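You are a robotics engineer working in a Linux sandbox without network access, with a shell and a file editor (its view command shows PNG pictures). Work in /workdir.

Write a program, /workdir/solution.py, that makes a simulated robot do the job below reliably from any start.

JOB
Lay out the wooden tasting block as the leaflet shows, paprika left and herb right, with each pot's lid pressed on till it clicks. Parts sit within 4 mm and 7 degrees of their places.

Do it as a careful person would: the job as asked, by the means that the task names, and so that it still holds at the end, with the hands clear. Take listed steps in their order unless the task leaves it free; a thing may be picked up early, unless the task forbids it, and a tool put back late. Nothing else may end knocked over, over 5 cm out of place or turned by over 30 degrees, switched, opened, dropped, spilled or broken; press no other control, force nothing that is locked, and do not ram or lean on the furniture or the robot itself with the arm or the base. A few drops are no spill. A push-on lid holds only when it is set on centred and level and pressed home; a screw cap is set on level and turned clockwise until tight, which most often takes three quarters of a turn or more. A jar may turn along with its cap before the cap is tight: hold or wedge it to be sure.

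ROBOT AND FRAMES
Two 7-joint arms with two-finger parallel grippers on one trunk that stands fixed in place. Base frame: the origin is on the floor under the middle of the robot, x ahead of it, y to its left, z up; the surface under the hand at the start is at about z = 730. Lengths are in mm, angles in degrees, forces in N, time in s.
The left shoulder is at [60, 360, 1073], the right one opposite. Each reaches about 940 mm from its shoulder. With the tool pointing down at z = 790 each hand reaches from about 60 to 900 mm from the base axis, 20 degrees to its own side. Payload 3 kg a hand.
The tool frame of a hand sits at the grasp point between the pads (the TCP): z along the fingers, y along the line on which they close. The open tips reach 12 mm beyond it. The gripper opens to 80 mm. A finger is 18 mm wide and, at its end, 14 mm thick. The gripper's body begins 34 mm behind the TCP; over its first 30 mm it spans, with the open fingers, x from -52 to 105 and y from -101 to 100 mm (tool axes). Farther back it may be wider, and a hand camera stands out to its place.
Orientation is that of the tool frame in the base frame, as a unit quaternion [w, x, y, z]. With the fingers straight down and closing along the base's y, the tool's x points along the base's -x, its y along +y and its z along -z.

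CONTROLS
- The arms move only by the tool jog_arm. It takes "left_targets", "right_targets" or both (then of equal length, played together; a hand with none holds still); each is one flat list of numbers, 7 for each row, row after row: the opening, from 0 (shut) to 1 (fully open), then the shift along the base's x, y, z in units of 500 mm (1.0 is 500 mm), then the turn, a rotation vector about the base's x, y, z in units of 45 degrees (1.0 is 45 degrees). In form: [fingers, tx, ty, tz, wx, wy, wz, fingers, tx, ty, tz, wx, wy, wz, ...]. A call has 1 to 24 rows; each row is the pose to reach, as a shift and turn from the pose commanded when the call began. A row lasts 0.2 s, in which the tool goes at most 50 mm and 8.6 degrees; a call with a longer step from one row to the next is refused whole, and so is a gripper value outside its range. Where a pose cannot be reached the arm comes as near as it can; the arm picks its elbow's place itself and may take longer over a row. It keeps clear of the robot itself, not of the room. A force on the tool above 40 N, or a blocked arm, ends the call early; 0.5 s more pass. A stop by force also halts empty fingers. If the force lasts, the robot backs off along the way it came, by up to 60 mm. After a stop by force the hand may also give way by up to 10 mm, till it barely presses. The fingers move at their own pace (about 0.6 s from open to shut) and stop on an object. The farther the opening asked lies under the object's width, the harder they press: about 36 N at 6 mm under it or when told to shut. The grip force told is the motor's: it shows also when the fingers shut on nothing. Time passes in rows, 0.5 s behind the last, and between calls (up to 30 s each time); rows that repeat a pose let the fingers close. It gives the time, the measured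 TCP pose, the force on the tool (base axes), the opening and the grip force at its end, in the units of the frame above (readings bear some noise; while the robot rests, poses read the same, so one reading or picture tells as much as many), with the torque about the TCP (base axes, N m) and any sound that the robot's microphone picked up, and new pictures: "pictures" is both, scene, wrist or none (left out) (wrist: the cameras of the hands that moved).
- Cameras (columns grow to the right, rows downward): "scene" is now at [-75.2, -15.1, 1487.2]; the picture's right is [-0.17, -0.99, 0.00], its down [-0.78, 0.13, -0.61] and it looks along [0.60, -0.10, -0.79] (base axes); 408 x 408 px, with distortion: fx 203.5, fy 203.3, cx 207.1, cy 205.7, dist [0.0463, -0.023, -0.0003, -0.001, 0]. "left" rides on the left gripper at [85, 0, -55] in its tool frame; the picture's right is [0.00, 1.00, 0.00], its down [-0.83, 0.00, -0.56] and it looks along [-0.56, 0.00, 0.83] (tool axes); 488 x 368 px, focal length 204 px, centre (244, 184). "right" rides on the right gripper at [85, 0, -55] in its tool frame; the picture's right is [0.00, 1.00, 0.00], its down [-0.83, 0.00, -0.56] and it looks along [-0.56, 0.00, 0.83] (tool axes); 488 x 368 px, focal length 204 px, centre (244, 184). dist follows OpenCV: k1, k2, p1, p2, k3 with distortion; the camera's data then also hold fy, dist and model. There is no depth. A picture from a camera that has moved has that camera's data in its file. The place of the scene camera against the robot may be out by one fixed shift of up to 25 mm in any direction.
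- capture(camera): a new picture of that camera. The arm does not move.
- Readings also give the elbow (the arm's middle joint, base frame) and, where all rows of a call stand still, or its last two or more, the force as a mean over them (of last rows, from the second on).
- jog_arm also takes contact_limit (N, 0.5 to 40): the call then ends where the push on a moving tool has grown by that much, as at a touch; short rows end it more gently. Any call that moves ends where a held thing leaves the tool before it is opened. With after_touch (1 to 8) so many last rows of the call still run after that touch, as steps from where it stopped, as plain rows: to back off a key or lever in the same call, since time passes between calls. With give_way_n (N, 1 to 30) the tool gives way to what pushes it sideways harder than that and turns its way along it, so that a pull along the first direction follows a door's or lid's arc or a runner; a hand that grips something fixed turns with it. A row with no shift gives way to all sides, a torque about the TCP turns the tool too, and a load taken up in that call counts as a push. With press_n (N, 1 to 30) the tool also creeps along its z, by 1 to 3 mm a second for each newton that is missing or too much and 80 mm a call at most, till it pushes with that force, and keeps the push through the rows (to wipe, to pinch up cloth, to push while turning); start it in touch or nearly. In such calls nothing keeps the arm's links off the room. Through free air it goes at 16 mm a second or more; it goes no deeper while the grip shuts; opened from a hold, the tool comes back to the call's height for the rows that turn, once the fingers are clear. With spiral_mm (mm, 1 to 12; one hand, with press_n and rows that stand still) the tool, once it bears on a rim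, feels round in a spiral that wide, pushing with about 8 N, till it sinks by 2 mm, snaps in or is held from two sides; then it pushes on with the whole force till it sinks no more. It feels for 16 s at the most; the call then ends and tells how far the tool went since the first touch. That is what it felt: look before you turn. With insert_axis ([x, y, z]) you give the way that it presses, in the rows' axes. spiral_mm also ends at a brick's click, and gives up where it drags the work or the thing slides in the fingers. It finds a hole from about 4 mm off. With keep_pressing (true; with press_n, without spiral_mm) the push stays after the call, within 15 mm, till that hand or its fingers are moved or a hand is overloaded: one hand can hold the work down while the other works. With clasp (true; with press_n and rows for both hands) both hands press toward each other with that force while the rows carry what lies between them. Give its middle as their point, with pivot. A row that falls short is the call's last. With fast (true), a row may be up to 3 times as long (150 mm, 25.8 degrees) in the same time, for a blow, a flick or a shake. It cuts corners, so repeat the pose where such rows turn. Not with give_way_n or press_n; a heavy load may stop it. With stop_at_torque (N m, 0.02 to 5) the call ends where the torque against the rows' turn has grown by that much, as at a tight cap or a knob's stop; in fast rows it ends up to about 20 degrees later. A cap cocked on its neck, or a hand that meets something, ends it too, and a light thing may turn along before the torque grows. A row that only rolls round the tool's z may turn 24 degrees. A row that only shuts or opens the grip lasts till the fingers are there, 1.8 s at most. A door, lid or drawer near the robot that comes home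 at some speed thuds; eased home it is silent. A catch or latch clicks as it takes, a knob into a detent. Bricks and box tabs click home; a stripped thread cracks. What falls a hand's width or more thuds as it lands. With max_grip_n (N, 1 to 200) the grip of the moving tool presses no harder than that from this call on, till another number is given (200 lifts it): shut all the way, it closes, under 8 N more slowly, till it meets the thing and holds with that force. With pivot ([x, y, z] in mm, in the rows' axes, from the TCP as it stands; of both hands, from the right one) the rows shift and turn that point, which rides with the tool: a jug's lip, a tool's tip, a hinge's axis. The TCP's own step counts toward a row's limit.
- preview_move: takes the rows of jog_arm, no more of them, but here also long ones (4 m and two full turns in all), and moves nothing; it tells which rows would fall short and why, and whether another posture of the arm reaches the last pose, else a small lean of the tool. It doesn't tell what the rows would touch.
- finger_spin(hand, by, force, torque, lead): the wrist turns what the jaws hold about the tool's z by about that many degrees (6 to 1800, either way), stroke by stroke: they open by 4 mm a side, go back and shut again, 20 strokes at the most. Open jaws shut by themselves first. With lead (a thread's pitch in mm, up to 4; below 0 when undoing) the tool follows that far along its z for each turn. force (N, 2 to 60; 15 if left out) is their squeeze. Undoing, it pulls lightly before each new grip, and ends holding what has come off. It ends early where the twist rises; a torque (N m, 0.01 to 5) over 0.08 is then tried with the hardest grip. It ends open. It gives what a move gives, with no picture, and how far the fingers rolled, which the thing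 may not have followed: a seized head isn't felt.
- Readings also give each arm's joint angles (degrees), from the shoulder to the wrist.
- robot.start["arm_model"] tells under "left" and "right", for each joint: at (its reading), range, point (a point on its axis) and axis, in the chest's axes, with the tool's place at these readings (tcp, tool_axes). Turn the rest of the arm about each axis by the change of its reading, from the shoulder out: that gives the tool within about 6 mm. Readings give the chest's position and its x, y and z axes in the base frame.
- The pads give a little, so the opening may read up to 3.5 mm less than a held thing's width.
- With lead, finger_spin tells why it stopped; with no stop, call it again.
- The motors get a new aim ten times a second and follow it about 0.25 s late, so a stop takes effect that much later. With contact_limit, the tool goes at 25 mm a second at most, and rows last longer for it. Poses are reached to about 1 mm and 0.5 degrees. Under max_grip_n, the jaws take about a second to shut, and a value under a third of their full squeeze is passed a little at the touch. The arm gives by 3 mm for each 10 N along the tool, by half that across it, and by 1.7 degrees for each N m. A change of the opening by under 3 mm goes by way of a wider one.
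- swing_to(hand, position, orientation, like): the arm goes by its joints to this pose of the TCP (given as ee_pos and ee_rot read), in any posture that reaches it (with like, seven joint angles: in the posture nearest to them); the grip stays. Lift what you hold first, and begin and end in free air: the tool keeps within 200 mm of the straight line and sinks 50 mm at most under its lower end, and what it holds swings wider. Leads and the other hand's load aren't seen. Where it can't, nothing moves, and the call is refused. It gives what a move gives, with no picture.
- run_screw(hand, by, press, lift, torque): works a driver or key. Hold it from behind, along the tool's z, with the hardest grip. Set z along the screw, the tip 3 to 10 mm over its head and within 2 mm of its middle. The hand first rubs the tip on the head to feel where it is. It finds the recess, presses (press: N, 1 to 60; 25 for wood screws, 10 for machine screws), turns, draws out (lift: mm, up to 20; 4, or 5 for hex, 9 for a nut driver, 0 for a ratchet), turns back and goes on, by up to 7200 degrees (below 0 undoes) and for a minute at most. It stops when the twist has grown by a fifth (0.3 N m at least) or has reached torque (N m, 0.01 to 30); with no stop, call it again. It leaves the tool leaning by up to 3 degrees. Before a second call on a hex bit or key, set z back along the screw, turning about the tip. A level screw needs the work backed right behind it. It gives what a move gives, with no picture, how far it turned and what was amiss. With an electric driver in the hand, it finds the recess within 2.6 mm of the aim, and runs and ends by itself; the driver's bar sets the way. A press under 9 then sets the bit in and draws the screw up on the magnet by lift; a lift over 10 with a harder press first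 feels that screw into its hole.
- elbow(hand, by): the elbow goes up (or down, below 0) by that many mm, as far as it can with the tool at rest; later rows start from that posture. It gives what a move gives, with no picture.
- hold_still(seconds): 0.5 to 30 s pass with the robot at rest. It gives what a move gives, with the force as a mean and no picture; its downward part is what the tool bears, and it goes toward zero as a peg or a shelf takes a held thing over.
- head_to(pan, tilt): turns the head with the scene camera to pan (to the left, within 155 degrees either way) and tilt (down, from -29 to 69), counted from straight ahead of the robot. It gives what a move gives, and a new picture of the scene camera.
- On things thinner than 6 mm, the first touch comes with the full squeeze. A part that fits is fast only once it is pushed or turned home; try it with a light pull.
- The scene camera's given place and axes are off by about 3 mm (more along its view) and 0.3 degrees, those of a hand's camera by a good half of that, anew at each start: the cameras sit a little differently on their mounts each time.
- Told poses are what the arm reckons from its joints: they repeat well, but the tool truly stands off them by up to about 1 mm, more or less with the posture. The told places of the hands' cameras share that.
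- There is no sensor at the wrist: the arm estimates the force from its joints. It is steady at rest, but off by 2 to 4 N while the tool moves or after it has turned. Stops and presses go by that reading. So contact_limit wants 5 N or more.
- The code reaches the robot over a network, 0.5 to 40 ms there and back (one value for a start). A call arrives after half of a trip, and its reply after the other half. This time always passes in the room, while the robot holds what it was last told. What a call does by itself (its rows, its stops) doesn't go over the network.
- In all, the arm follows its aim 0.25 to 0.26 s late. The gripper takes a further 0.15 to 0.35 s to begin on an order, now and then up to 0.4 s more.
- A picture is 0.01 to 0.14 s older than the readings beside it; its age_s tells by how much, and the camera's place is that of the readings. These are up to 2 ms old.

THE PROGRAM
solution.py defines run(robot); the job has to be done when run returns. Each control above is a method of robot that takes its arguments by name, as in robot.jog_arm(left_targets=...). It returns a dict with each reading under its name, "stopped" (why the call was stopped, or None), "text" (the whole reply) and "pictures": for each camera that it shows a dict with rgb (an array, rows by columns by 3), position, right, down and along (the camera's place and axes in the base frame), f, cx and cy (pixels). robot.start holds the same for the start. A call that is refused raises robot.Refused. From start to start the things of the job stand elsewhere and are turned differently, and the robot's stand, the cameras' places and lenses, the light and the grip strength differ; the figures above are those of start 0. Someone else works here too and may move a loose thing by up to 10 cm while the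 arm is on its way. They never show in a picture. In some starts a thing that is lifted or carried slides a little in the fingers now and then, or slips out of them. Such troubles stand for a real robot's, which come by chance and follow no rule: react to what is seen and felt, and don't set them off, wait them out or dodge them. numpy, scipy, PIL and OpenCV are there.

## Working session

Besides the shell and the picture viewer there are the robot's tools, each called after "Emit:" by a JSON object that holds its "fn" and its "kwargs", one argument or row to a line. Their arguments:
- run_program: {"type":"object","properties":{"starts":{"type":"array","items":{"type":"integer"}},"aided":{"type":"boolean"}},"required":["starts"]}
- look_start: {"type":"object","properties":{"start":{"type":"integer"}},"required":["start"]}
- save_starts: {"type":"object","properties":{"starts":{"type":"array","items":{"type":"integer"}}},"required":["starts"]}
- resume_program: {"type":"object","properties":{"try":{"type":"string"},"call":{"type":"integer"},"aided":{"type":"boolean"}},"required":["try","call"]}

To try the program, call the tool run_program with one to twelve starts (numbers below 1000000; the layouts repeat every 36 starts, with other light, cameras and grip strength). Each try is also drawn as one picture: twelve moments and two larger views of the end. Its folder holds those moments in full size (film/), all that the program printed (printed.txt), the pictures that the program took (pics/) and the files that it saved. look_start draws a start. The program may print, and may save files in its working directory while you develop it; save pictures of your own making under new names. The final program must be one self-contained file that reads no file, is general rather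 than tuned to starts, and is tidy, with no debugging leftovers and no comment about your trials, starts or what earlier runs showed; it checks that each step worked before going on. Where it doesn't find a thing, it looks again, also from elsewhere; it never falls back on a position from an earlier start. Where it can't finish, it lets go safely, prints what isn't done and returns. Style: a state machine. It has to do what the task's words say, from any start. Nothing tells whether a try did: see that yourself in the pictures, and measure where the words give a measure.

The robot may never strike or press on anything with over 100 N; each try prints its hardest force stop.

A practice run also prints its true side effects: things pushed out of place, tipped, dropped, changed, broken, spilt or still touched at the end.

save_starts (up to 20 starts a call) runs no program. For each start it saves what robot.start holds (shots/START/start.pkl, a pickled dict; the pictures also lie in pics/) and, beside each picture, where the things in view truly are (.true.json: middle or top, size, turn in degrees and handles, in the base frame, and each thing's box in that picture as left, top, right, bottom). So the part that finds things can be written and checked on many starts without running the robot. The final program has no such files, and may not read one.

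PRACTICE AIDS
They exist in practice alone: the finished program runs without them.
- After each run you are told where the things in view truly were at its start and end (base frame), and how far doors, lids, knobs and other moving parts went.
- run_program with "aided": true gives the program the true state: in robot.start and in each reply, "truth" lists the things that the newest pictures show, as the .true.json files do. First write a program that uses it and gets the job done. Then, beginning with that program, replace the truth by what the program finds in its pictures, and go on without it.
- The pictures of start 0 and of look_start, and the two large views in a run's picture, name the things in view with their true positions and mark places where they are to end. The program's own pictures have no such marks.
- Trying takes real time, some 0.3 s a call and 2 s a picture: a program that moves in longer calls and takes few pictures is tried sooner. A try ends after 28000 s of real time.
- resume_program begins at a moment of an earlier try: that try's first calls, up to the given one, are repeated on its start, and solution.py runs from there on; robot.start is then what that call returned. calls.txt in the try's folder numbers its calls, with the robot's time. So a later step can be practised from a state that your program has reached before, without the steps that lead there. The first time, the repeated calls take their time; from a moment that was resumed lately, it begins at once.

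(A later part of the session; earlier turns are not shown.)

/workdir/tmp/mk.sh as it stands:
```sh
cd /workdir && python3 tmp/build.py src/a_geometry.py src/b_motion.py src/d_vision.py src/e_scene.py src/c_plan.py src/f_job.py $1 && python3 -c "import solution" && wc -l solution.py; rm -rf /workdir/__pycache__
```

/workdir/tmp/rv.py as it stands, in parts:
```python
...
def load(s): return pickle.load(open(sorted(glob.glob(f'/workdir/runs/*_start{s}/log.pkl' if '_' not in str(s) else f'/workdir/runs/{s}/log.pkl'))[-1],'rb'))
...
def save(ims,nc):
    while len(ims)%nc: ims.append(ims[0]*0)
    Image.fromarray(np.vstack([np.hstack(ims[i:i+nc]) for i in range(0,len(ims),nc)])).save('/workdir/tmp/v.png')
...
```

```bash
cd /workdir; grep -n -E "SETBACK|STOPPED|HEARD" runs/023_start250/notes.txt | cut -c1-150 | head -12; awk '$1+0>=320 && $1+0<=520' runs/023_start250/notes.txt | grep -v -E "  fit (block|holder)" | cut -c1-150 | head -90; cat tmp/rv.py
```

```text
153: 377.3 #241   STOPPED stopped in row 5 (left hand): the held thing left the tool; the commanded pose is now the measured one
154: 379.4 #241   SETBACK the left hand was stopped: stopped in row 5 (left hand): the held thing left the tool; the commanded pose is now the measure
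218: 475.9 #310   SETBACK the paprika lid did not click
230: 496.0 #321   SETBACK the paprika lid did not click
242: 516.5 #333   SETBACK the paprika lid did not click
254: 536.0 #344   SETBACK the paprika lid did not click
266: 555.8 #355   SETBACK the paprika lid did not click
278: 575.4 #366   SETBACK the paprika lid did not click
290: 595.3 #377   SETBACK the paprika lid did not click
302: 615.1 #388   SETBACK the paprika lid did not click
314: 634.9 #399   SETBACK the paprika lid did not click
326: 654.9 #410   SETBACK the paprika lid did not click
 331.9 #210     fit paprika pot 1 n43 s1.00 l1.00 d0.30 a1.00 move -0.0 0.2 0.00 (876.2 -2.9 740.0 y0.0 l0.0)
 334.1 #212     fit paprika pot 2 n86 s1.00 l1.00 d0.16 a1.00 move 0.0 -0.3 0.00 (876.3 -3.2 740.0 y0.0 l0.0)
 334.1 #212 GRASP PAPRIKA POT pic 51
 342.6 #217   held op 43.2
 342.6 #217 CARRY PAPRIKA POT pic 51
 349.5 #222 INSERT PAPRIKA POT pic 53
 353.5 #224     touch 8 left 1.1 op 43.2
 353.5 #224 RELEASE PAPRIKA POT pic 53
 356.5 #227     fit paprika pot 1 n43 s1.00 l1.00 d0.21 a1.00 move 0.7 -1.5 0.00 (537.3 100.2 730.0 y-89.9 l0.0)
 358.4 #228 CHOOSE pic 54
 358.4 #228   plan paprika pot left cost 10 tilt -0 from (537.3 100.2 730.0 y-89.9 l0.0) to block (596.9 -122.9 746.0 y-36.2 l0.0) spin 203 
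 358.4 #228 APPROACH PAPRIKA POT pic 54
 370.0 #235     fit paprika pot 1 n70 s0.89 l0.89 d0.26 a1.00 move -0.6 -0.1 0.00 (537.2 100.8 730.0 y-89.9 l0.0)
 372.2 #237     fit paprika pot 2 n149 s0.94 l0.99 d0.14 a1.00 move 0.3 0.3 0.00 (537.5 100.5 730.0 y-89.9 l0.0)
 372.2 #237 GRASP PAPRIKA POT pic 56
 377.3 #241   STOPPED stopped in row 5 (left hand): the held thing left the tool; the commanded pose is now the measured one
 379.4 #241   SETBACK the left hand was stopped: stopped in row 5 (left hand): the held thing left the tool; the commanded pose is now the measured on
 379.4 #241 RECOVER PAPRIKA POT pic 56
 384.8 #244 CHOOSE pic 56
 384.8 #244 SEEK pic 56
 391.5 #250     fit paprika pot 3 n47 s0.38 l0.62 d0.37 a0.12 move -0.8 0.6 -0.00 (596.6 -121.9 746.0 y-36.2 l0.0)
 391.5 #250     fit paprika pot 1 n13 s0.62 l0.62 d0.53 a0.00 move -1.0 0.5 -0.00 (596.4 -121.8 746.0 y-36.2 l0.0)
 391.5 #250     fit paprika pot 3 n34 s0.25 l0.06 d0.63 a0.71 move -1.0 -0.8 -0.00 (628.8 -30.5 740.0 y-0.0 l0.0)
 391.5 #250     fit paprika pot 3 n30 s0.12 l0.12 d0.49 a0.00 move 0.0 2.2 0.00 (627.3 82.4 740.0 y0.0 l0.0)
 391.5 #250     fit paprika pot 3 n29 s0.12 l0.09 d0.52 a0.00 move 3.1 5.5 -0.00 (565.3 28.2 740.0 y-0.0 l0.0)
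 391.5 #250     fit paprika pot 3 n43 s0.17 l0.12 d0.55 a0.00 move 6.4 -1.8 -0.00 (568.6 20.9 730.0 y-0.0 l0.0)
 391.5 #250     fit paprika pot 3 n4 s0.11 l0.00 d2.23 a0.00 move 7.0 5.9 -0.00 (616.7 -58.8 740.0 y-0.0 l0.0)
 391.5 #250     fit paprika pot 3 n37 s0.21 l0.23 d0.43 a0.00 move -0.5 1.3 0.00 (671.8 194.1 740.0 y0.0 l0.0)
 391.5 #250     fit paprika pot 3 n34 s0.14 l0.13 d0.46 a0.00 move 4.6 -4.9 0.00 (519.4 -47.1 730.0 y0.0 l0.0)
 391.5 #250     fit paprika pot 3 n35 s0.14 l0.11 d0.43 a0.00 move 4.0 -3.8 0.00 (536.3 -23.6 730.0 y0.0 l0.0)
 391.5 #250     fit paprika pot 3 n0 s0.00 l0.00 dinf a0.00 move 0.0 0.0 0.00 (624.7 -67.3 740.0 y0.0 l0.0)
 402.3 #259     fit paprika pot 6 n131 s0.37 l0.37 d0.28 a0.16 move -0.7 -1.1 -0.00 (595.7 -123.4 746.0 y-36.2 l0.0)
 402.3 #259     fit paprika pot 1 n34 s0.41 l0.41 d0.47 a0.45 move 0.2 -1.5 -0.00 (596.2 -124.2 746.0 y-36.2 l0.0)
 402.3 #259 CHOOSE pic 62
 402.3 #259   plan herb pot right cost 19 tilt 8 from (850.2 -209.9 740.0 y0.0 l0.0) to block (669.5 -176.0 746.0 y-36.2 l0.0) spin 72 
 402.3 #259 APPROACH HERB POT pic 62
 406.3 #262     fit herb pot 1 n77 s0.97 l0.97 d0.21 a1.00 move -0.8 0.5 0.00 (849.4 -209.4 740.0 y0.0 l0.0)
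 408.2 #264     fit herb pot 2 n78 s0.49 l0.01 d0.21 a0.50 move -0.0 0.0 0.00 (849.4 -209.4 740.0 y0.0 l0.0)
 408.2 #264     fit herb pot 1 n6 s0.08 l0.08 d1.53 a0.00 move 9.7 -7.1 -0.00 (859.1 -216.5 740.0 y0.0 l0.0)
 408.2 #264 CHOOSE pic 64
 408.2 #264 SEEK pic 64
 416.9 #271     fit herb pot 3 n32 s0.30 l0.28 d0.32 a0.00 move 1.0 0.3 -0.00 (670.5 -176.4 746.0 y-36.2 l0.0)
 416.9 #271     fit herb pot 1 n21 s0.26 l0.26 d0.42 a0.00 move 1.1 0.2 0.00 (670.6 -176.5 746.0 y-36.2 l0.0)
 416.9 #271     fit herb pot 3 n225 s0.97 l0.96 d0.13 a1.00 move -0.7 -0.4 0.00 (858.8 -302.2 740.0 y0.0 l0.0)
 416.9 #271     fit herb pot 3 n22 s0.24 l0.29 d0.43 a0.00 move -2.5 0.4 -0.00 (676.9 -184.0 740.0 y-0.0 l0.0)
 416.9 #271     fit herb pot 3 n19 s0.10 l0.14 d0.42 a0.00 move -5.3 6.0 -0.00 (746.6 -208.3 740.0 y-0.0 l0.0)
 416.9 #271     fit herb pot 3 n11 s0.20 l0.16 d0.55 a0.00 move 7.6 5.5 -0.00 (732.0 -136.4 740.0 y-0.0 l0.0)
 416.9 #271     fit herb pot 3 n44 s0.18 l0.15 d0.47 a0.09 move -5.9 5.0 -0.00 (976.0 -266.8 730.0 y-0.0 l0.0)
 416.9 #271     fit herb pot 3 n47 s0.22 l0.33 d0.43 a0.11 move 4.6 7.3 -0.00 (951.5 -62.0 730.0 y-0.0 l0.0)
 416.9 #271     fit herb pot 3 n37 s0.26 l0.39 d0.37 a0.03 move -5.3 6.0 -0.00 (776.6 -148.4 740.0 y-0.0 l0.0)
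 416.9 #271 CHOOSE pic 67
 416.9 #271   plan herb pot right cost 17 tilt 8 from (858.8 -302.2 740.0 y0.0 l0.0) to block (669.5 -176.0 746.0 y-36.2 l0.0) spin 79 
 416.9 #271 APPROACH HERB POT pic 67
 421.2 #274     fit herb pot 1 n76 s0.96 l0.96 d0.20 a1.00 move 0.1 0.1 0.00 (858.8 -302.2 740.0 y0.0 l0.0)
 423.1 #276     fit herb pot 2 n155 s0.98 l1.00 d0.12 a1.00 move 0.1 0.2 0.00 (859.0 -302.0 740.0 y0.0 l0.0)
 423.1 #276 GRASP HERB POT pic 69
 431.7 #281   held op 43.2
 431.7 #281 CARRY HERB POT pic 69
 435.8 #285 INSERT HERB POT pic 71
 441.2 #287     touch 8 left -0.0 op 43.2
 441.2 #287 RELEASE HERB POT pic 71
 444.1 #290     fit herb pot 1 n59 s0.97 l0.97 d0.18 a1.00 move -0.1 0.5 0.00 (669.7 -175.2 746.0 y-36.1 l0.0)
 445.9 #291 CHOOSE pic 72
 445.9 #291   plan paprika lid right cost 0 tilt -0 from (765.0 -305.7 740.0 y0.0 l0.0) to paprika pot (596.0 -124.0 777.0 y-36.1 l0.0) spin 70 
 445.9 #291 APPROACH PAPRIKA LID pic 72
 448.7 #294     fit paprika lid 1 n39 s0.95 l0.95 d0.33 a1.00 move 0.3 0.1 0.00 (765.3 -305.6 740.0 y0.0 l0.0)
 451.1 #296     fit paprika lid 2 n77 s0.92 l0.95 d0.19 a1.00 move -0.3 0.1 -0.00 (765.0 -305.6 740.0 y-0.0 l0.0)
 451.1 #296 GRASP PAPRIKA LID pic 74
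 459.8 #301   held op 50.4
 459.8 #301 CARRY PAPRIKA LID pic 74
 463.6 #305 PRESS_LID PAPRIKA LID pic 76
 467.8 #307     touch 8 left -6.0 op 50.4
 470.5 #308     touch 16 left -7.7 op 50.4
 472.7 #309     touch 22 left -0.3 op 50.4
 475.9 #310     touch 30 left 0.0 op 50.4
 475.9 #310   SETBACK the paprika lid did not click
 475.9 #310 RECOVER PAPRIKA LID pic 76
 480.3 #312 DIVERT PAPRIKA LID pic 76
 480.3 #312   plan paprika lid right cost 0 tilt -0 from (596.6 -123.6 895.9 y34.5 l0.1) to paprika pot (596.1 -123.9 777.0 y-36.1 l0.0) spin 70 
 480.3 #312 CARRY PAPRIKA LID pic 76
 483.1 #316 PRESS_LID PAPRIKA LID pic 78
 487.2 #318     touch 8 left -6.0 op 50.4
 489.9 #319     touch 16 left -7.9 op 50.4
 492.8 #320     touch 22 left 0.1 op 50.4
 496.0 #321     touch 30 left -0.3 op 50.4
 496.0 #321   SETBACK the paprika lid did not click
 496.0 #321 RECOVER PAPRIKA LID pic 78
 501.3 #324 DIVERT PAPRIKA LID pic 78
 501.3 #324   plan paprika lid right cost 0 tilt 0 from (595.9 -124.0 895.8 y34.3 l0.2) to paprika pot (596.1 -123.9 777.0 y-36.1 l0.0) spin 71 
 501.3 #324 CARRY PAPRIKA LID pic 78
import sys,glob,pickle,time; sys.path[:0]=['/workdir/src','/workdir/tmp']
from f_job import *
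from types import SimpleNamespace as NS
from PIL import Image
from functools import lru_cache
np.set_printoptions(precision=2,suppress=True,linewidth=170)
@lru_cache(4)
def load(s): return pickle.load(open(sorted(glob.glob(f'/workdir/runs/*_start{s}/log.pkl' if '_' not in str(s) else f'/workdir/runs/{s}/log.pkl'))[-1],'rb'))
def handpose(P):
    T=shift(*P['ee']); T[:3,:3]=P['R']; return T
def scene_at(P):
    S=Scene(); S.things=[Thing(k,f,p,None,bool(l or h)) for k,f,p,l,h,c in P['things']]
    for t,(k,f,p,l,h,c) in zip(S.things,P['things']):
        if c is not None: t.put_on(S.things[c],inverse(P['things'][c][2])@p)
    S.block=S.things[0] if S.things else None; S.board=S.things[1] if len(S.things)>1 else None
    return S
def mkview(P,mount=None):
    T=handpose(P); held=[Thing(k,f,p) for k,f,p,l,h,c in P['things'] if h]
    return View(P,NS(bias=P.get('bias',np.eye(4)),mount=P['mount'] if mount is None else mount,name=P['hand']),hand_solids(T,P['opening'])+[s for t in held for s in t.solids])
if 'hand_solids' not in globals():
    def hand_solids(T,op):
        lo,hi,n=gripper_boxes(op); return [(T,a-1,b+1) for a,b in zip(lo[:n+1],hi[:n+1])]
def draw(v,looks,pose,solids,sc=2,reach=1.5,im=None):
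    im=cv2.resize(v.rgb.astype(np.uint8),None,fx=sc,fy=sc,interpolation=cv2.INTER_CUBIC) if im is None else np.ascontiguousarray(im[::-1,::-1])
    S=Sighting(looks,pose,[v],solids,reach); m,c=S.peaks()
    for p,o in zip(S.pixels,c&(np.abs(m)<0.8)): cv2.circle(im,tuple(int(round(x)) for x in (p+0.5)*sc-0.5),1,(0,255,255) if o else (255,0,255),-1)
    return np.ascontiguousarray(im[::-1,::-1])
def save(ims,nc):
    while len(ims)%nc: ims.append(ims[0]*0)
    Image.fromarray(np.vstack([np.hstack(ims[i:i+nc]) for i in range(0,len(ims),nc)])).save('/workdir/tmp/v.png')
if __name__=='__main__':
    sc=float(sys.argv[1]); nc=int(sys.argv[2]); ims=[]
    for a in sys.argv[3:]:
        s,i,*kinds=a.split(':'); P=load(s)[int(i)]; v=mkview(P); S=scene_at(P); im=None
        for t in S.things:
            if t.kind in kinds and not t.lost: im=draw(v,t.looks,t.pose,S.solids(t),sc,im=im)
        if im is None: im=np.ascontiguousarray(cv2.resize(P['rgb'],None,fx=sc,fy=sc,interpolation=cv2.INTER_CUBIC)[::-1,::-1])
        cv2.putText(im,f"{s} {i} {P['tag']}",(5,15),0,0.5,(255,255,0),1); ims.append(im)
    save(ims,nc)
```

View /workdir/runs/023_start250/film.png

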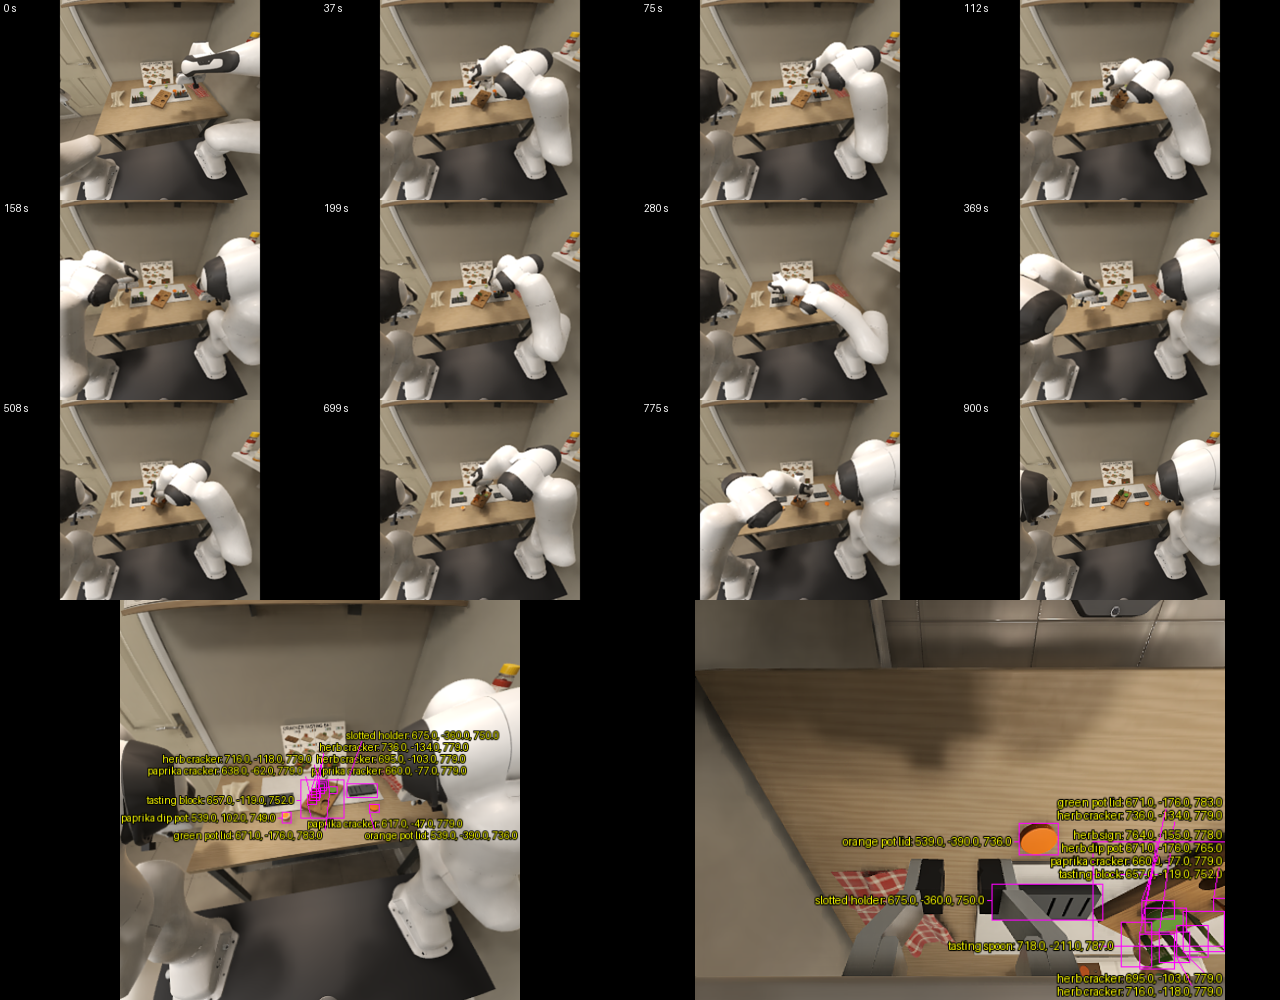

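```bash
cd /workdir; for d in runs/0[12]*; do [ -f $d/notes.txt ] || continue; grep -q DROP $d/notes.txt && continue; awk -v d=$d '/^ *[0-9.]+ #[0-9]+ [A-Z_]+ .*pic/{st=$0} /left the tool/ && /STOPPED/{print d, substr(st,1,45), "|", substr($0,1,48)}' $d/notes.txt; done | cut -c6-130; ls -d runs/0[12]* | wc -l; python3 tmp/rv.py 0.9 3 023_start250:55 023_start250:56 023_start250:57 023_start250:58 023_start250:59 023_start250:61
```

```text
016_start219  335.6 #228 GRASP HERB POT pic 56 |  342.2 #233   STOPPED stopped in row 7 (right ha
016_start225  409.1 #270 GRASP HERB POT pic 71 |  415.9 #275   STOPPED stopped in row 7 (right ha
016_start225  545.8 #369 GRASP HERB LID pic 105 |  552.6 #374   STOPPED stopped in row 8 (left han
016_start227  454.6 #345 CARRY HERB CRACKER pic 57 |  455.4 #348   STOPPED stopped in row 8 (right ha
018_start234  238.4 #158 CARRY HERB CRACKER pic 36 |  238.4 #159   STOPPED stopped (right hand): the 
018_start234  417.0 #283 GRASP HERB POT pic 73 |  423.2 #288   STOPPED stopped in row 7 (right ha
020_start237  335.7 #230 GRASP HERB POT pic 56 |  342.6 #235   STOPPED stopped in row 7 (right ha
020_start243  167.5 #104 GRASP HERB CRACKER pic 26 |  173.8 #109   STOPPED stopped in row 6 (right ha
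023_start243  181.6 #116 CARRY HERB CRACKER pic 26 |  181.6 #117   STOPPED stopped (right hand): the 
023_start247  447.4 #291 GRASP PAPRIKA LID pic 71 |  454.1 #296   STOPPED stopped in row 8 (right ha
023_start248  352.6 #243 GRASP HERB POT pic 56 |  359.2 #248   STOPPED stopped in row 7 (right ha
023_start249  365.9 #233 GRASP HERB POT pic 59 |  371.0 #237   STOPPED stopped in row 5 (right ha
023_start250  372.2 #237 GRASP PAPRIKA POT pic 56 |  377.3 #241   STOPPED stopped in row 5 (left han
72
```

View /workdir/tmp/v.png

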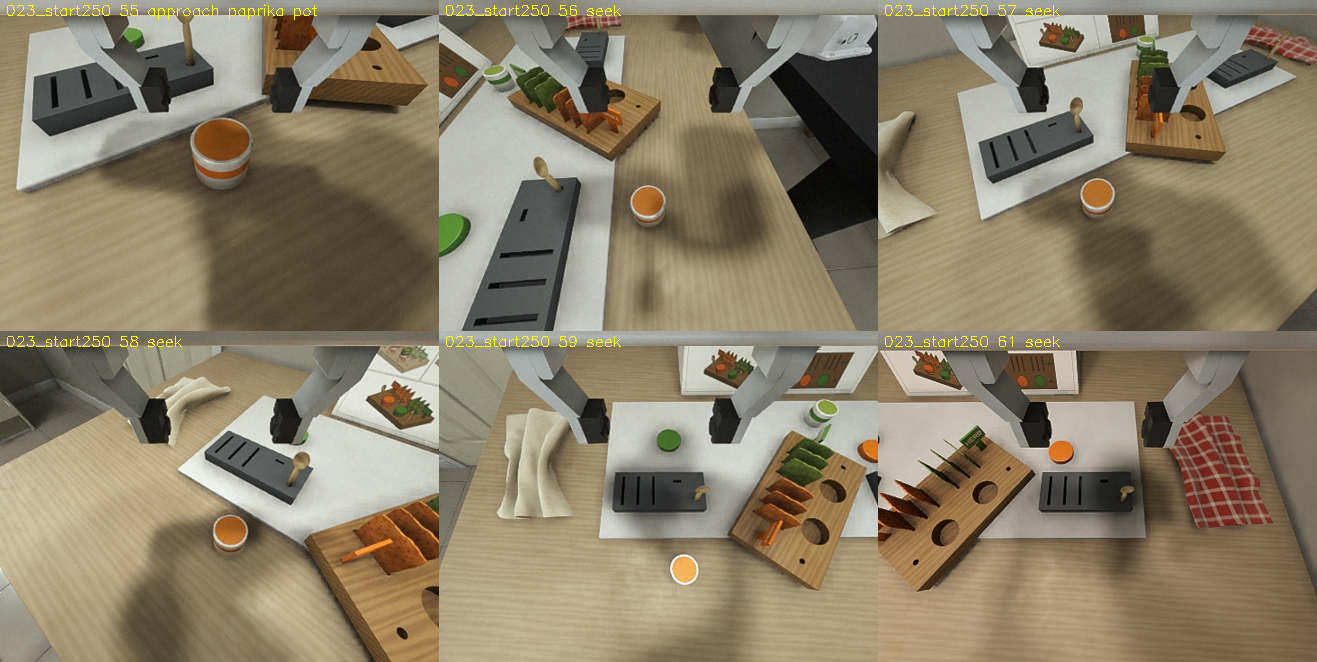

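```bash
cd /workdir; awk '$1+0>=578 && $1+0<=735' runs/022_start15/notes.txt | grep -v -E "  fit " | cut -c1-175; python3 - <<'E'
import pickle,numpy as np
C=pickle.load(open('/workdir/runs/022_start15/calls.pkl','rb')); L=pickle.load(open('/workdir/runs/022_start15/log.pkl','rb'))
for i in range(410,466):
    n,k,r=C[i]
    if n=='jog_arm' and len(list(k.values())[0])==7: print(i+1,n,[a for a in k][:1],k.get('max_grip_n'),r.get('left_opening'),r.get('right_opening'),r.get('left_wrist_force'),r.get('right_wrist_force'))
for i in range(91,len(L)):
    t=[x for x in (L[i]['truth'] or []) if 'spoon' in x.get('name','')]
    if i in (91,96,104,106): print(i,L[i]['tag'],t)
E
```

```text
 578.1 #388 DROP spoon f 0.00 pic 91
 579.3 #389 CARRY SPOON pic 91
 582.2 #393   SETBACK the spoon slipped out
 582.2 #393 RECOVER SPOON pic 93
 586.5 #396 CHOOSE pic 93
 586.5 #396 SEEK pic 93
 592.0 #402     silhouette spoon 3 q0.60 (639.3 58.4 765.7 y-53.1 l107.7) 
 604.7 #408     silhouette spoon 3 q0.45 (638.0 57.7 768.5 y-60.0 l111.1) 
 604.7 #408     spoon (638.0 57.7 768.5 y-60.0 l111.1) 
 604.7 #408 CHOOSE pic 99
 604.7 #408   plan spoon left cost 69 tilt 0 from (638.0 57.7 768.5 y-60.0 l111.1) to block (672.2 7.0 746.0 y-92.2 l0.0) spin 0 PINCH w8 at [ 1.  3. 11.]
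 604.7 #408 APPROACH SPOON pic 99
 618.2 #413 GRASP SPOON pic 101
 622.8 #416   SETBACK the fingers did not close on the spoon
 622.8 #416 RECOVER SPOON pic 101
 628.3 #419 CHOOSE pic 101
 628.3 #419 SEEK pic 101
 635.0 #425     silhouette spoon 3 q0.47 (641.5 55.5 754.0 y119.3 l104.6) 
 647.2 #431     silhouette spoon 3 q0.45 (642.4 55.5 749.8 y-79.3 l96.5) 
 647.2 #431     spoon (642.4 55.5 749.8 y-79.3 l96.5) 
 647.2 #431 CHOOSE pic 107
 647.2 #431   plan spoon left cost 128 tilt 0 from (642.4 55.5 749.8 y-79.3 l96.5) to block (672.2 7.0 746.0 y-92.2 l0.0) spin 0 PINCH w8 at [ 4.  1. 44.]
 647.2 #431 APPROACH SPOON pic 107
 663.3 #436 GRASP SPOON pic 109
 672.0 #441   held op 6.3
 672.0 #441 OFFER SPOON pic 109
 682.4 #447 TAKE_OVER SPOON pic 109
 688.0 #450   taken right False [ 0.  0. 13.] op 6.7 6.3 F [2.4, -0.7, 0.0]
 688.0 #450 WITHDRAW SPOON pic 109
 697.3 #456 DIVERT SPOON pic 109
 697.3 #456 OFFER SPOON pic 109
 705.1 #461 TAKE_OVER SPOON pic 109
 710.7 #464   SETBACK the fingers did not close on the spoon
 710.7 #464 RECOVER SPOON pic 109
 710.7 #464 WITHDRAW SPOON pic 109
 718.5 #468 DIVERT SPOON pic 109
 718.5 #468 OFFER SPOON pic 109
 724.0 #472 TAKE_OVER SPOON pic 109
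 729.6 #475   SETBACK the fingers did not close on the spoon
 729.6 #475 RECOVER SPOON pic 109
 729.6 #475 WITHDRAW SPOON pic 109
416 jog_arm ['left_targets'] 200 0.0 58.2 [1.2, -1.5, 0.8] [-0.9, -0.7, 0.3]
417 jog_arm ['left_targets'] 200 30.0 58.2 [0.4, -0.9, 1.1] [-1.3, -0.8, 1.0]
432 jog_arm ['left_targets'] None 30.0 58.2 [3.5, -1.2, 0.9] [0.5, -0.7, 0.6]
439 jog_arm ['left_targets'] 200 6.3 58.2 [1.0, 0.1, -0.5] [-0.8, -1.7, 1.4]
444 jog_arm ['right_targets'] None 6.3 38.2 [2.0, -4.3, -1.0] [-0.1, 1.0, -0.9]
450 jog_arm ['right_targets'] 200 6.3 6.7 [-0.4, -2.6, 1.8] [2.4, -0.7, 0.0]
451 jog_arm ['left_targets'] 200 30.2 6.7 [2.2, -3.7, -0.7] [-0.6, -0.4, -1.0]
459 jog_arm ['left_targets'] None 38.2 6.7 [1.7, -1.0, 0.2] [0.3, 0.8, 1.0]
464 jog_arm ['left_targets'] 200 20.4 6.7 [1.5, -0.2, -0.7] [1.0, 0.8, 1.7]
465 jog_arm ['left_targets'] 200 38.4 6.7 [2.0, -0.2, -0.5] [0.5, 0.6, 1.3]
91 carry spoon [{'name': 'tasting spoon', 'centre': [606.0, 37.0, 753.0], 'size': [21.0, 8.0, 82.0], 'yaw': -56.0, 'tilt': 107, 'foot_top_z': [735.0, 770.0]}, {'name': 'tasting spoon', 'centre': [638.0, -422.0, 785.0], 'size': [21.0, 8.0, 82.0], 'yaw': -91.0, 'tilt': 0, 'foot_top_z': [744.0, 826.0]}]
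96 seek [{'name': 'tasting spoon', 'centre': [606.0, 37.0, 753.0], 'size': [21.0, 8.0, 82.0], 'yaw': -56.0, 'tilt': 107, 'foot_top_z': [735.0, 770.0]}, {'name': 'tasting spoon', 'centre': [638.0, -422.0, 785.0], 'size': [21.0, 8.0, 82.0], 'yaw': -91.0, 'tilt': 0, 'foot_top_z': [744.0, 826.0]}]
104 seek [{'name': 'tasting spoon', 'centre': [608.0, 35.0, 744.0], 'size': [21.0, 8.0, 82.0], 'yaw': -57.0, 'tilt': 92, 'foot_top_z': [738.0, 750.0]}, {'name': 'tasting spoon', 'centre': [638.0, -422.0, 785.0], 'size': [21.0, 8.0, 82.0], 'yaw': -91.0, 'tilt': 0, 'foot_top_z': [744.0, 826.0]}]
106 seek [{'name': 'tasting spoon', 'centre': [608.0, 35.0, 744.0], 'size': [21.0, 8.0, 82.0], 'yaw': -57.0, 'tilt': 92, 'foot_top_z': [738.0, 750.0]}, {'name': 'tasting spoon', 'centre': [638.0, -422.0, 785.0], 'size': [21.0, 8.0, 82.0], 'yaw': -91.0, 'tilt': 0, 'foot_top_z': [744.0, 826.0]}]
```

```bash
cd /workdir; cat > tmp/h1.py <<'E'
import pickle,sys,numpy as np
run,a,b=sys.argv[1],int(sys.argv[2]),int(sys.argv[3])
C=pickle.load(open(f'/workdir/runs/{run}/calls.pkl','rb')); L=pickle.load(open(f'/workdir/runs/{run}/log.pkl','rb'))
for i in range(a,b):
    n,k,r=C[i]
    if n=='jog_arm' and len(list(k.values())[0])==7: print(i+1,[a for a in k][0][:5],'ask %.0f'%(80*list(k.values())[0][0]),k.get('max_grip_n'),r.get('left_opening'),r.get('right_opening'),r.get('left_wrist_force'),r.get('right_wrist_force'))
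last=None
for i,P in enumerate(L):
    if a<=P['call']<=b:
        t=[(x['centre'],x['yaw'],x['tilt']) for x in (P['truth'] or []) if sys.argv[4] in x.get('name','') and (x['tilt']>5 or len(sys.argv)>5)]
        if t!=last: print(i,P['call'],P['tag'],t); last=t
E
awk '$1+0>=616 && $1+0<=800' runs/022_start7/notes.txt | grep -E "plan|silh|taken|SETB|STOP|held|DROP|touch" | cut -c1-175; python3 tmp/h1.py 022_start7 411 520 spoon;  awk '$1+0>=606 && $1+0<=800' runs/022_start22/notes.txt | grep -E "plan|silh|taken|SETB|STOP|held|DROP|touch" | cut -c1-175; python3 tmp/h1.py 022_start22 400 520 spoon
```

```text
 616.5 #411 DROP spoon f 0.00 pic 102
 625.2 #419     silhouette spoon 3 q0.73 (548.0 -421.0 758.2 y87.2 l3.3) 
 636.8 #425     silhouette spoon 3 q0.72 (547.9 -421.3 758.8 y-95.9 l3.3) 
 636.8 #425   plan spoon right cost 3 tilt -1 from (547.9 -421.3 758.8 y-95.9 l3.3) to block (546.1 -223.0 746.0 y71.7 l0.0) spin 0 
 654.3 #435   held op 6.0
 664.5 #441     touch 8 left 15.4 op 5.8
 670.0 #444     touch 8 left 16.6 op 5.8
 673.4 #447     touch 8 left 16.8 op 5.8
 678.4 #450     touch 8 left -1.3 op 5.8
 682.9 #454   plan spoon left cost 6 tilt -0 from (551.4 69.2 744.0 y-91.6 l0.0) to block (610.9 -26.3 746.0 y71.8 l0.0) spin 0 
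 700.5 #466   held op 5.4
 706.3 #468 DROP spoon f 0.96 pic 115
 710.5 #473   SETBACK the spoon slipped out
 724.2 #482     silhouette spoon 3 q0.44 (619.3 -27.6 765.6 y69.2 l74.8) 
 736.0 #488     silhouette spoon 3 q0.43 (621.5 -29.4 760.6 y55.1 l70.3) 
 736.0 #488   plan spoon right cost 85 tilt 14 from (621.5 -29.4 760.6 y55.1 l70.3) to block (611.4 -25.5 746.0 y71.7 l0.0) spin 0 PINCH w8 at [ 2. -3. 12.]
 764.3 #501   held op 6.6
 776.1 #508   taken left True [ 0.  0. 60.] op 6.1 6.6 F [1.5, 0.7, -0.2]
 776.1 #509   STOPPED stopped in row 1 (left hand): the held thing left the tool; the commanded pose is now the measured one
 784.1 #513   SETBACK the spoon slipped out
 792.6 #521     silhouette spoon 3 q0.65 (656.4 -2.3 742.9 y58.1 l88.4) 
412 right ask 0 None 52.0 0.0 [-0.7, -1.1, 1.2] [-0.1, -0.4, -0.5]
413 right ask 22 200 52.0 21.9 [-0.9, -1.1, 1.3] [-0.2, -0.3, -0.4]
426 right ask 22 None 52.0 21.9 [0.0, -0.5, 1.3] [3.2, 3.8, 2.1]
433 right ask 0 200 52.0 6.0 [-0.9, 0.3, 0.9] [-1.5, -0.4, 0.1]
451 right ask 16 None 52.0 15.8 [-0.9, -0.8, 1.0] [-1.1, 0.1, 0.7]
456 left_ ask 22 None 22.1 15.8 [-0.6, -1.1, 1.4] [-1.3, -1.3, 0.0]
464 left_ ask 0 200 5.4 15.8 [-1.1, -0.3, 1.6] [-0.7, -1.0, -0.6]
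469 left_ ask 0 None 0.0 15.8 [-2.8, 1.2, -0.3] [-1.1, -1.5, -1.5]
474 left_ ask 22 200 21.9 15.8 [-4.8, 0.5, 0.1] [-1.2, -1.8, -1.4]
491 right ask 30 None 21.9 29.8 [-2.0, 1.2, 0.0] [-0.7, -0.9, -0.4]
499 right ask 0 200 21.9 6.6 [-2.8, 0.9, -0.5] [0.6, -0.1, -0.8]
503 left_ ask 38 None 38.1 6.6 [-2.7, 0.9, -0.4] [1.1, -0.5, 0.3]
508 left_ ask 0 200 6.1 6.6 [1.5, 0.7, -0.2] [-1.1, -2.2, 0.7]
509 right ask 30 200 0.0 29.8 [-0.7, -0.8, -0.3] [0.8, -0.8, 0.2]
514 left_ ask 38 200 38.1 29.8 [-0.5, -0.8, -0.9] [-3.1, -3.4, -2.9]
102 415 seek []
115 471 carry spoon [([578.0, -15.0, 776.0], 72.0, 74)]
125 517 seek [([620.0, 19.0, 744.0], 58.0, 93)]
 606.2 #400 DROP spoon f 0.84 pic 102
 615.0 #408     silhouette spoon 3 q0.48 (557.4 -335.9 763.5 y-4.3 l4.8) 
 626.8 #414     silhouette spoon 3 q0.49 (557.2 -337.3 761.9 y175.3 l3.6) 
 626.8 #414   plan spoon right cost 24 tilt -15 from (557.2 -337.3 761.9 y175.3 l3.6) to block (540.5 -311.8 746.0 y18.7 l0.0) spin 0 
 643.2 #424   held op 6.3
 654.6 #430     touch 8 left -2.5 op 6.3
 659.4 #434   plan spoon right cost 7 tilt -0 from (658.2 -27.3 744.0 y-90.0 l0.0) to block (738.2 -245.0 746.0 y18.6 l0.0) spin 0 
 672.2 #444   held op 5.2
 673.3 #445 DROP spoon f 0.00 pic 115
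 682.1 #453     silhouette spoon 3 q0.76 (699.7 -39.5 770.2 y120.0 l109.4) 
 694.0 #459     silhouette spoon 3 q0.78 (700.4 -39.1 769.6 y120.8 l109.5) 
 694.0 #459   plan spoon left cost 64 tilt 0 from (700.4 -39.1 769.6 y120.8 l109.5) to block (738.2 -245.0 746.0 y18.6 l0.0) spin 0 PINCH w8 at [ 1.  4. 11.]
 715.2 #471   STOPPED stopped in row 1 (left hand): the force on the tool passed its limit at 40 N (the readings are from after the stop); the commanded pose is now the measur
 716.3 #471   SETBACK the fingers did not close on the spoon
 730.0 #480     silhouette spoon 3 q0.79 (700.1 -38.4 769.3 y116.2 l109.0) 
 741.6 #486     silhouette spoon 3 q0.77 (700.1 -38.8 768.9 y139.7 l108.7) 
 741.6 #486   plan spoon left cost 65 tilt 0 from (700.1 -38.8 768.9 y139.7 l108.7) to block (738.2 -245.0 746.0 y18.6 l0.0) spin 0 PINCH w8 at [-3.  3. 11.]
 757.5 #496   held op 7.0
 776.1 #506   taken right True [ 0.  0. 60.] op 5.9 7.0 F [3.2, 3.3, 5.2]
 776.1 #507   STOPPED stopped in row 1 (right hand): the held thing left the tool; the commanded pose is now the measured one
 786.1 #511   SETBACK the spoon slipped out
 793.8 #518     silhouette spoon 3 q0.52 (586.9 -160.2 734.5 y9.5 l91.3) 
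401 right ask 0 None 64.0 0.0 [-0.7, 0.2, 0.5] [1.3, -4.1, -0.1]
402 right ask 22 200 64.0 22.0 [-0.7, 0.1, 0.4] [1.4, -4.3, -0.1]
415 right ask 22 None 64.0 22.0 [-1.7, -1.5, -1.4] [2.9, -5.9, 0.6]
422 right ask 0 200 64.0 6.3 [-1.0, -1.1, -1.0] [2.2, -1.0, 0.7]
431 right ask 16 None 64.0 16.4 [0.9, -0.7, -0.3] [1.5, -0.6, -0.6]
435 right ask 22 None 64.0 22.4 [0.6, -0.7, -0.2] [-0.4, -2.2, -0.2]
442 right ask 0 200 64.0 5.2 [0.5, 0.3, -0.4] [0.2, 0.0, 1.2]
446 right ask 0 None 64.0 0.0 [-0.2, 0.8, 0.1] [1.5, -0.1, -1.3]
447 right ask 22 200 64.0 22.0 [-0.1, 0.9, 0.1] [1.1, -0.2, -1.5]
462 left_ ask 30 None 30.1 22.0 [-0.8, -0.8, -0.1] [1.0, -3.4, 0.1]
471 left_ ask 0 200 15.7 22.0 [0.9, 0.5, 0.9] [2.0, -5.2, -0.3]
472 left_ ask 30 200 29.7 22.0 [1.0, 0.8, 0.8] [2.4, -5.1, -0.5]
487 left_ ask 30 None 29.7 22.0 [0.8, 0.6, 0.7] [0.9, -3.6, -0.7]
494 left_ ask 0 200 7.0 22.0 [-1.0, 1.0, 4.8] [0.2, -4.7, 1.5]
501 right ask 38 None 7.0 38.1 [-2.7, 0.2, -5.0] [0.2, -3.5, -0.3]
506 right ask 0 200 7.0 5.9 [-6.1, -1.6, -9.2] [3.2, 3.3, 5.2]
507 left_ ask 30 200 30.1 0.0 [-2.3, 1.4, -4.7] [1.3, 0.5, 0.7]
512 right ask 38 200 30.1 38.1 [-1.1, -0.1, -2.8] [0.5, 0.4, 0.7]
102 404 seek []
115 449 seek [([731.0, -18.0, 756.0], -55.0, 110)]
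123 476 seek [([733.0, -19.0, 756.0], -58.0, 110)]
131 514 seek [([581.0, -120.0, 734.0], -173.0, 92)]
```

```bash
cd /workdir; cat > solution.py <<'E'
import pickle
def run(robot):
    P={c:robot.capture(camera=c) for c in ('left','right')}
    for c in P: print([ (x['centre'],x['yaw'],x['tilt']) for x in P[c].get('truth',[]) if 'spoon' in x['name']])
    s=robot.start
    print({k:s[k] for k in s if 'ee_' in k or 'opening' in k})
E
sed -n 500,510p runs/022_start22/calls.txt | cut -c1-120
```

```text
500 765.6 s swing_to
501 766.8 s jog_arm
502 769.1 s swing_to
503 770.6 s swing_to
504 772.5 s jog_arm
505 775.0 s jog_arm
506 776.1 s jog_arm
507 778.1 s jog_arm
508 780.8 s jog_arm
509 782.9 s swing_to
510 784.3 s swing_to
```

Emit:
{"fn": "resume_program", "kwargs": {
  "try": "022_start22",
  "call": 506,
  "aided": true
}}

```text
start 22: the program ran to its end; ended at 776 s after 2 calls; force stops 1, the hardest at 40 N; side effects: tasting spoon paprika is still touched; picture: runs/024_start22/film.png
truly, at the start (base frame, mm): tasting block middle [626.0, -242.0, 752.0], turned 19.0 degrees; paprika cracker middle [675.0, -393.0, 777.0], turned -90.0 degrees; paprika cracker middle [675.0, 79.0, 777.0], turned -90.0 degrees; paprika cracker middle [675.0, -449.0, 777.0], turned -90.0 degrees; paprika dip pot middle [760.0, 21.0, 759.0], turned -157.0 degrees; tasting spoon middle [657.0, -27.0, 785.0], turned -90.0 degrees; paprika sign middle [693.0, -494.0, 776.0], turned -90.0 degrees; herb cracker middle [675.0, 107.0, 777.0], turned -90.0 degrees; herb cracker middle [675.0, -421.0, 777.0], turned -90.0 degrees; herb cracker middle [675.0, 51.0, 777.0], turned -90.0 degrees; herb dip pot middle [859.0, -416.0, 759.0], turned 171.0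 degrees; tasting spoon middle [657.0, -527.0, 785.0], turned -90.0 degrees; herb sign middle [693.0, 6.0, 776.0], turned -90.0 degrees; orange pot lid middle [808.0, -556.0, 746.0], turned 25.0 degrees; green pot lid middle [824.0, 102.0, 746.0], turned -132.0 degrees; slotted holder middle [675.0, 40.0, 750.0], turned -90.0 degrees
truly, at the end (base frame, mm): tasting block middle [626.0, -242.0, 752.0], turned 19.0 degrees; paprika cracker middle [597.0, -217.0, 780.0], turned 19.0 degrees; paprika cracker middle [546.0, -233.0, 779.0], turned 19.0 degrees; paprika cracker middle [570.0, -225.0, 779.0], turned 19.0 degrees; paprika dip pot middle [916.0, -72.0, 761.0], turned 180.0 degrees; tasting spoon middle [521.0, -34.0, 996.0], turned -174.0 degrees; paprika sign middle [513.0, -244.0, 778.0], turned 19.0 degrees; herb cracker middle [637.0, -203.0, 779.0], turned 19.0 degrees; herb cracker middle [658.0, -195.0, 779.0], turned 19.0 degrees; herb cracker middle [683.0, -188.0, 779.0], turned 19.0 degrees; herb dip pot middle [682.0, -264.0, 765.0], turned -132.0 degrees; tasting spoon middle [540.0, -311.0, 787.0], turned -156.0 degrees; herb sign middle [718.0, -173.0, 778.0], turned 19.0 degrees; orange pot lid middle [808.0, -556.0, 746.0], turned 26.0 degrees; green pot lid middle [682.0, -264.0, 783.0], turned -8.0 degrees; slotted holder middle [675.0, 40.0, 750.0], turned -90.0 degrees
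[([521.0, -34.0, 996.0], -174.0, 53), ([540.0, -311.0, 787.0], -156.0, 0)]
[([521.0, -34.0, 996.0], -174.0, 53), ([540.0, -311.0, 787.0], -156.0, 0)]
{'left_ee_pos': [514.4, -4.4, 978.8], 'left_ee_rot': [0.379, 0.543, 0.666, -0.344], 'left_opening': 7.0, 'right_ee_pos': [512.6, -44.8, 1011.3], 'right_ee_rot': [-0.056, 0.3, 0.854, 0.423], 'right_opening': 5.9}
```

```bash
cd /workdir; ls runs/024_start22 runs/024_start22/pics | head -30; sh tmp/mk.sh tmp/dev.py; python3 - <<'E'
import glob,numpy as np
from PIL import Image
f=sorted(glob.glob('/workdir/runs/024_start22/pics/*.png'))[-2:]
print(f)
ims=[np.array(Image.open(x).convert('RGB').resize((732,552),Image.BICUBIC))[::-1,::-1] for x in f]
Image.fromarray(np.hstack(ims)).save('/workdir/tmp/v.png')
E
```

```text
runs/024_start22:
calls.txt
film
film.png
pics
printed.txt
solution.py

runs/024_start22/pics:
559_left.json
559_left.png
560_right.json
560_right.png
1890 solution.py
['/workdir/runs/024_start22/pics/559_left.png', '/workdir/runs/024_start22/pics/560_right.png']
```

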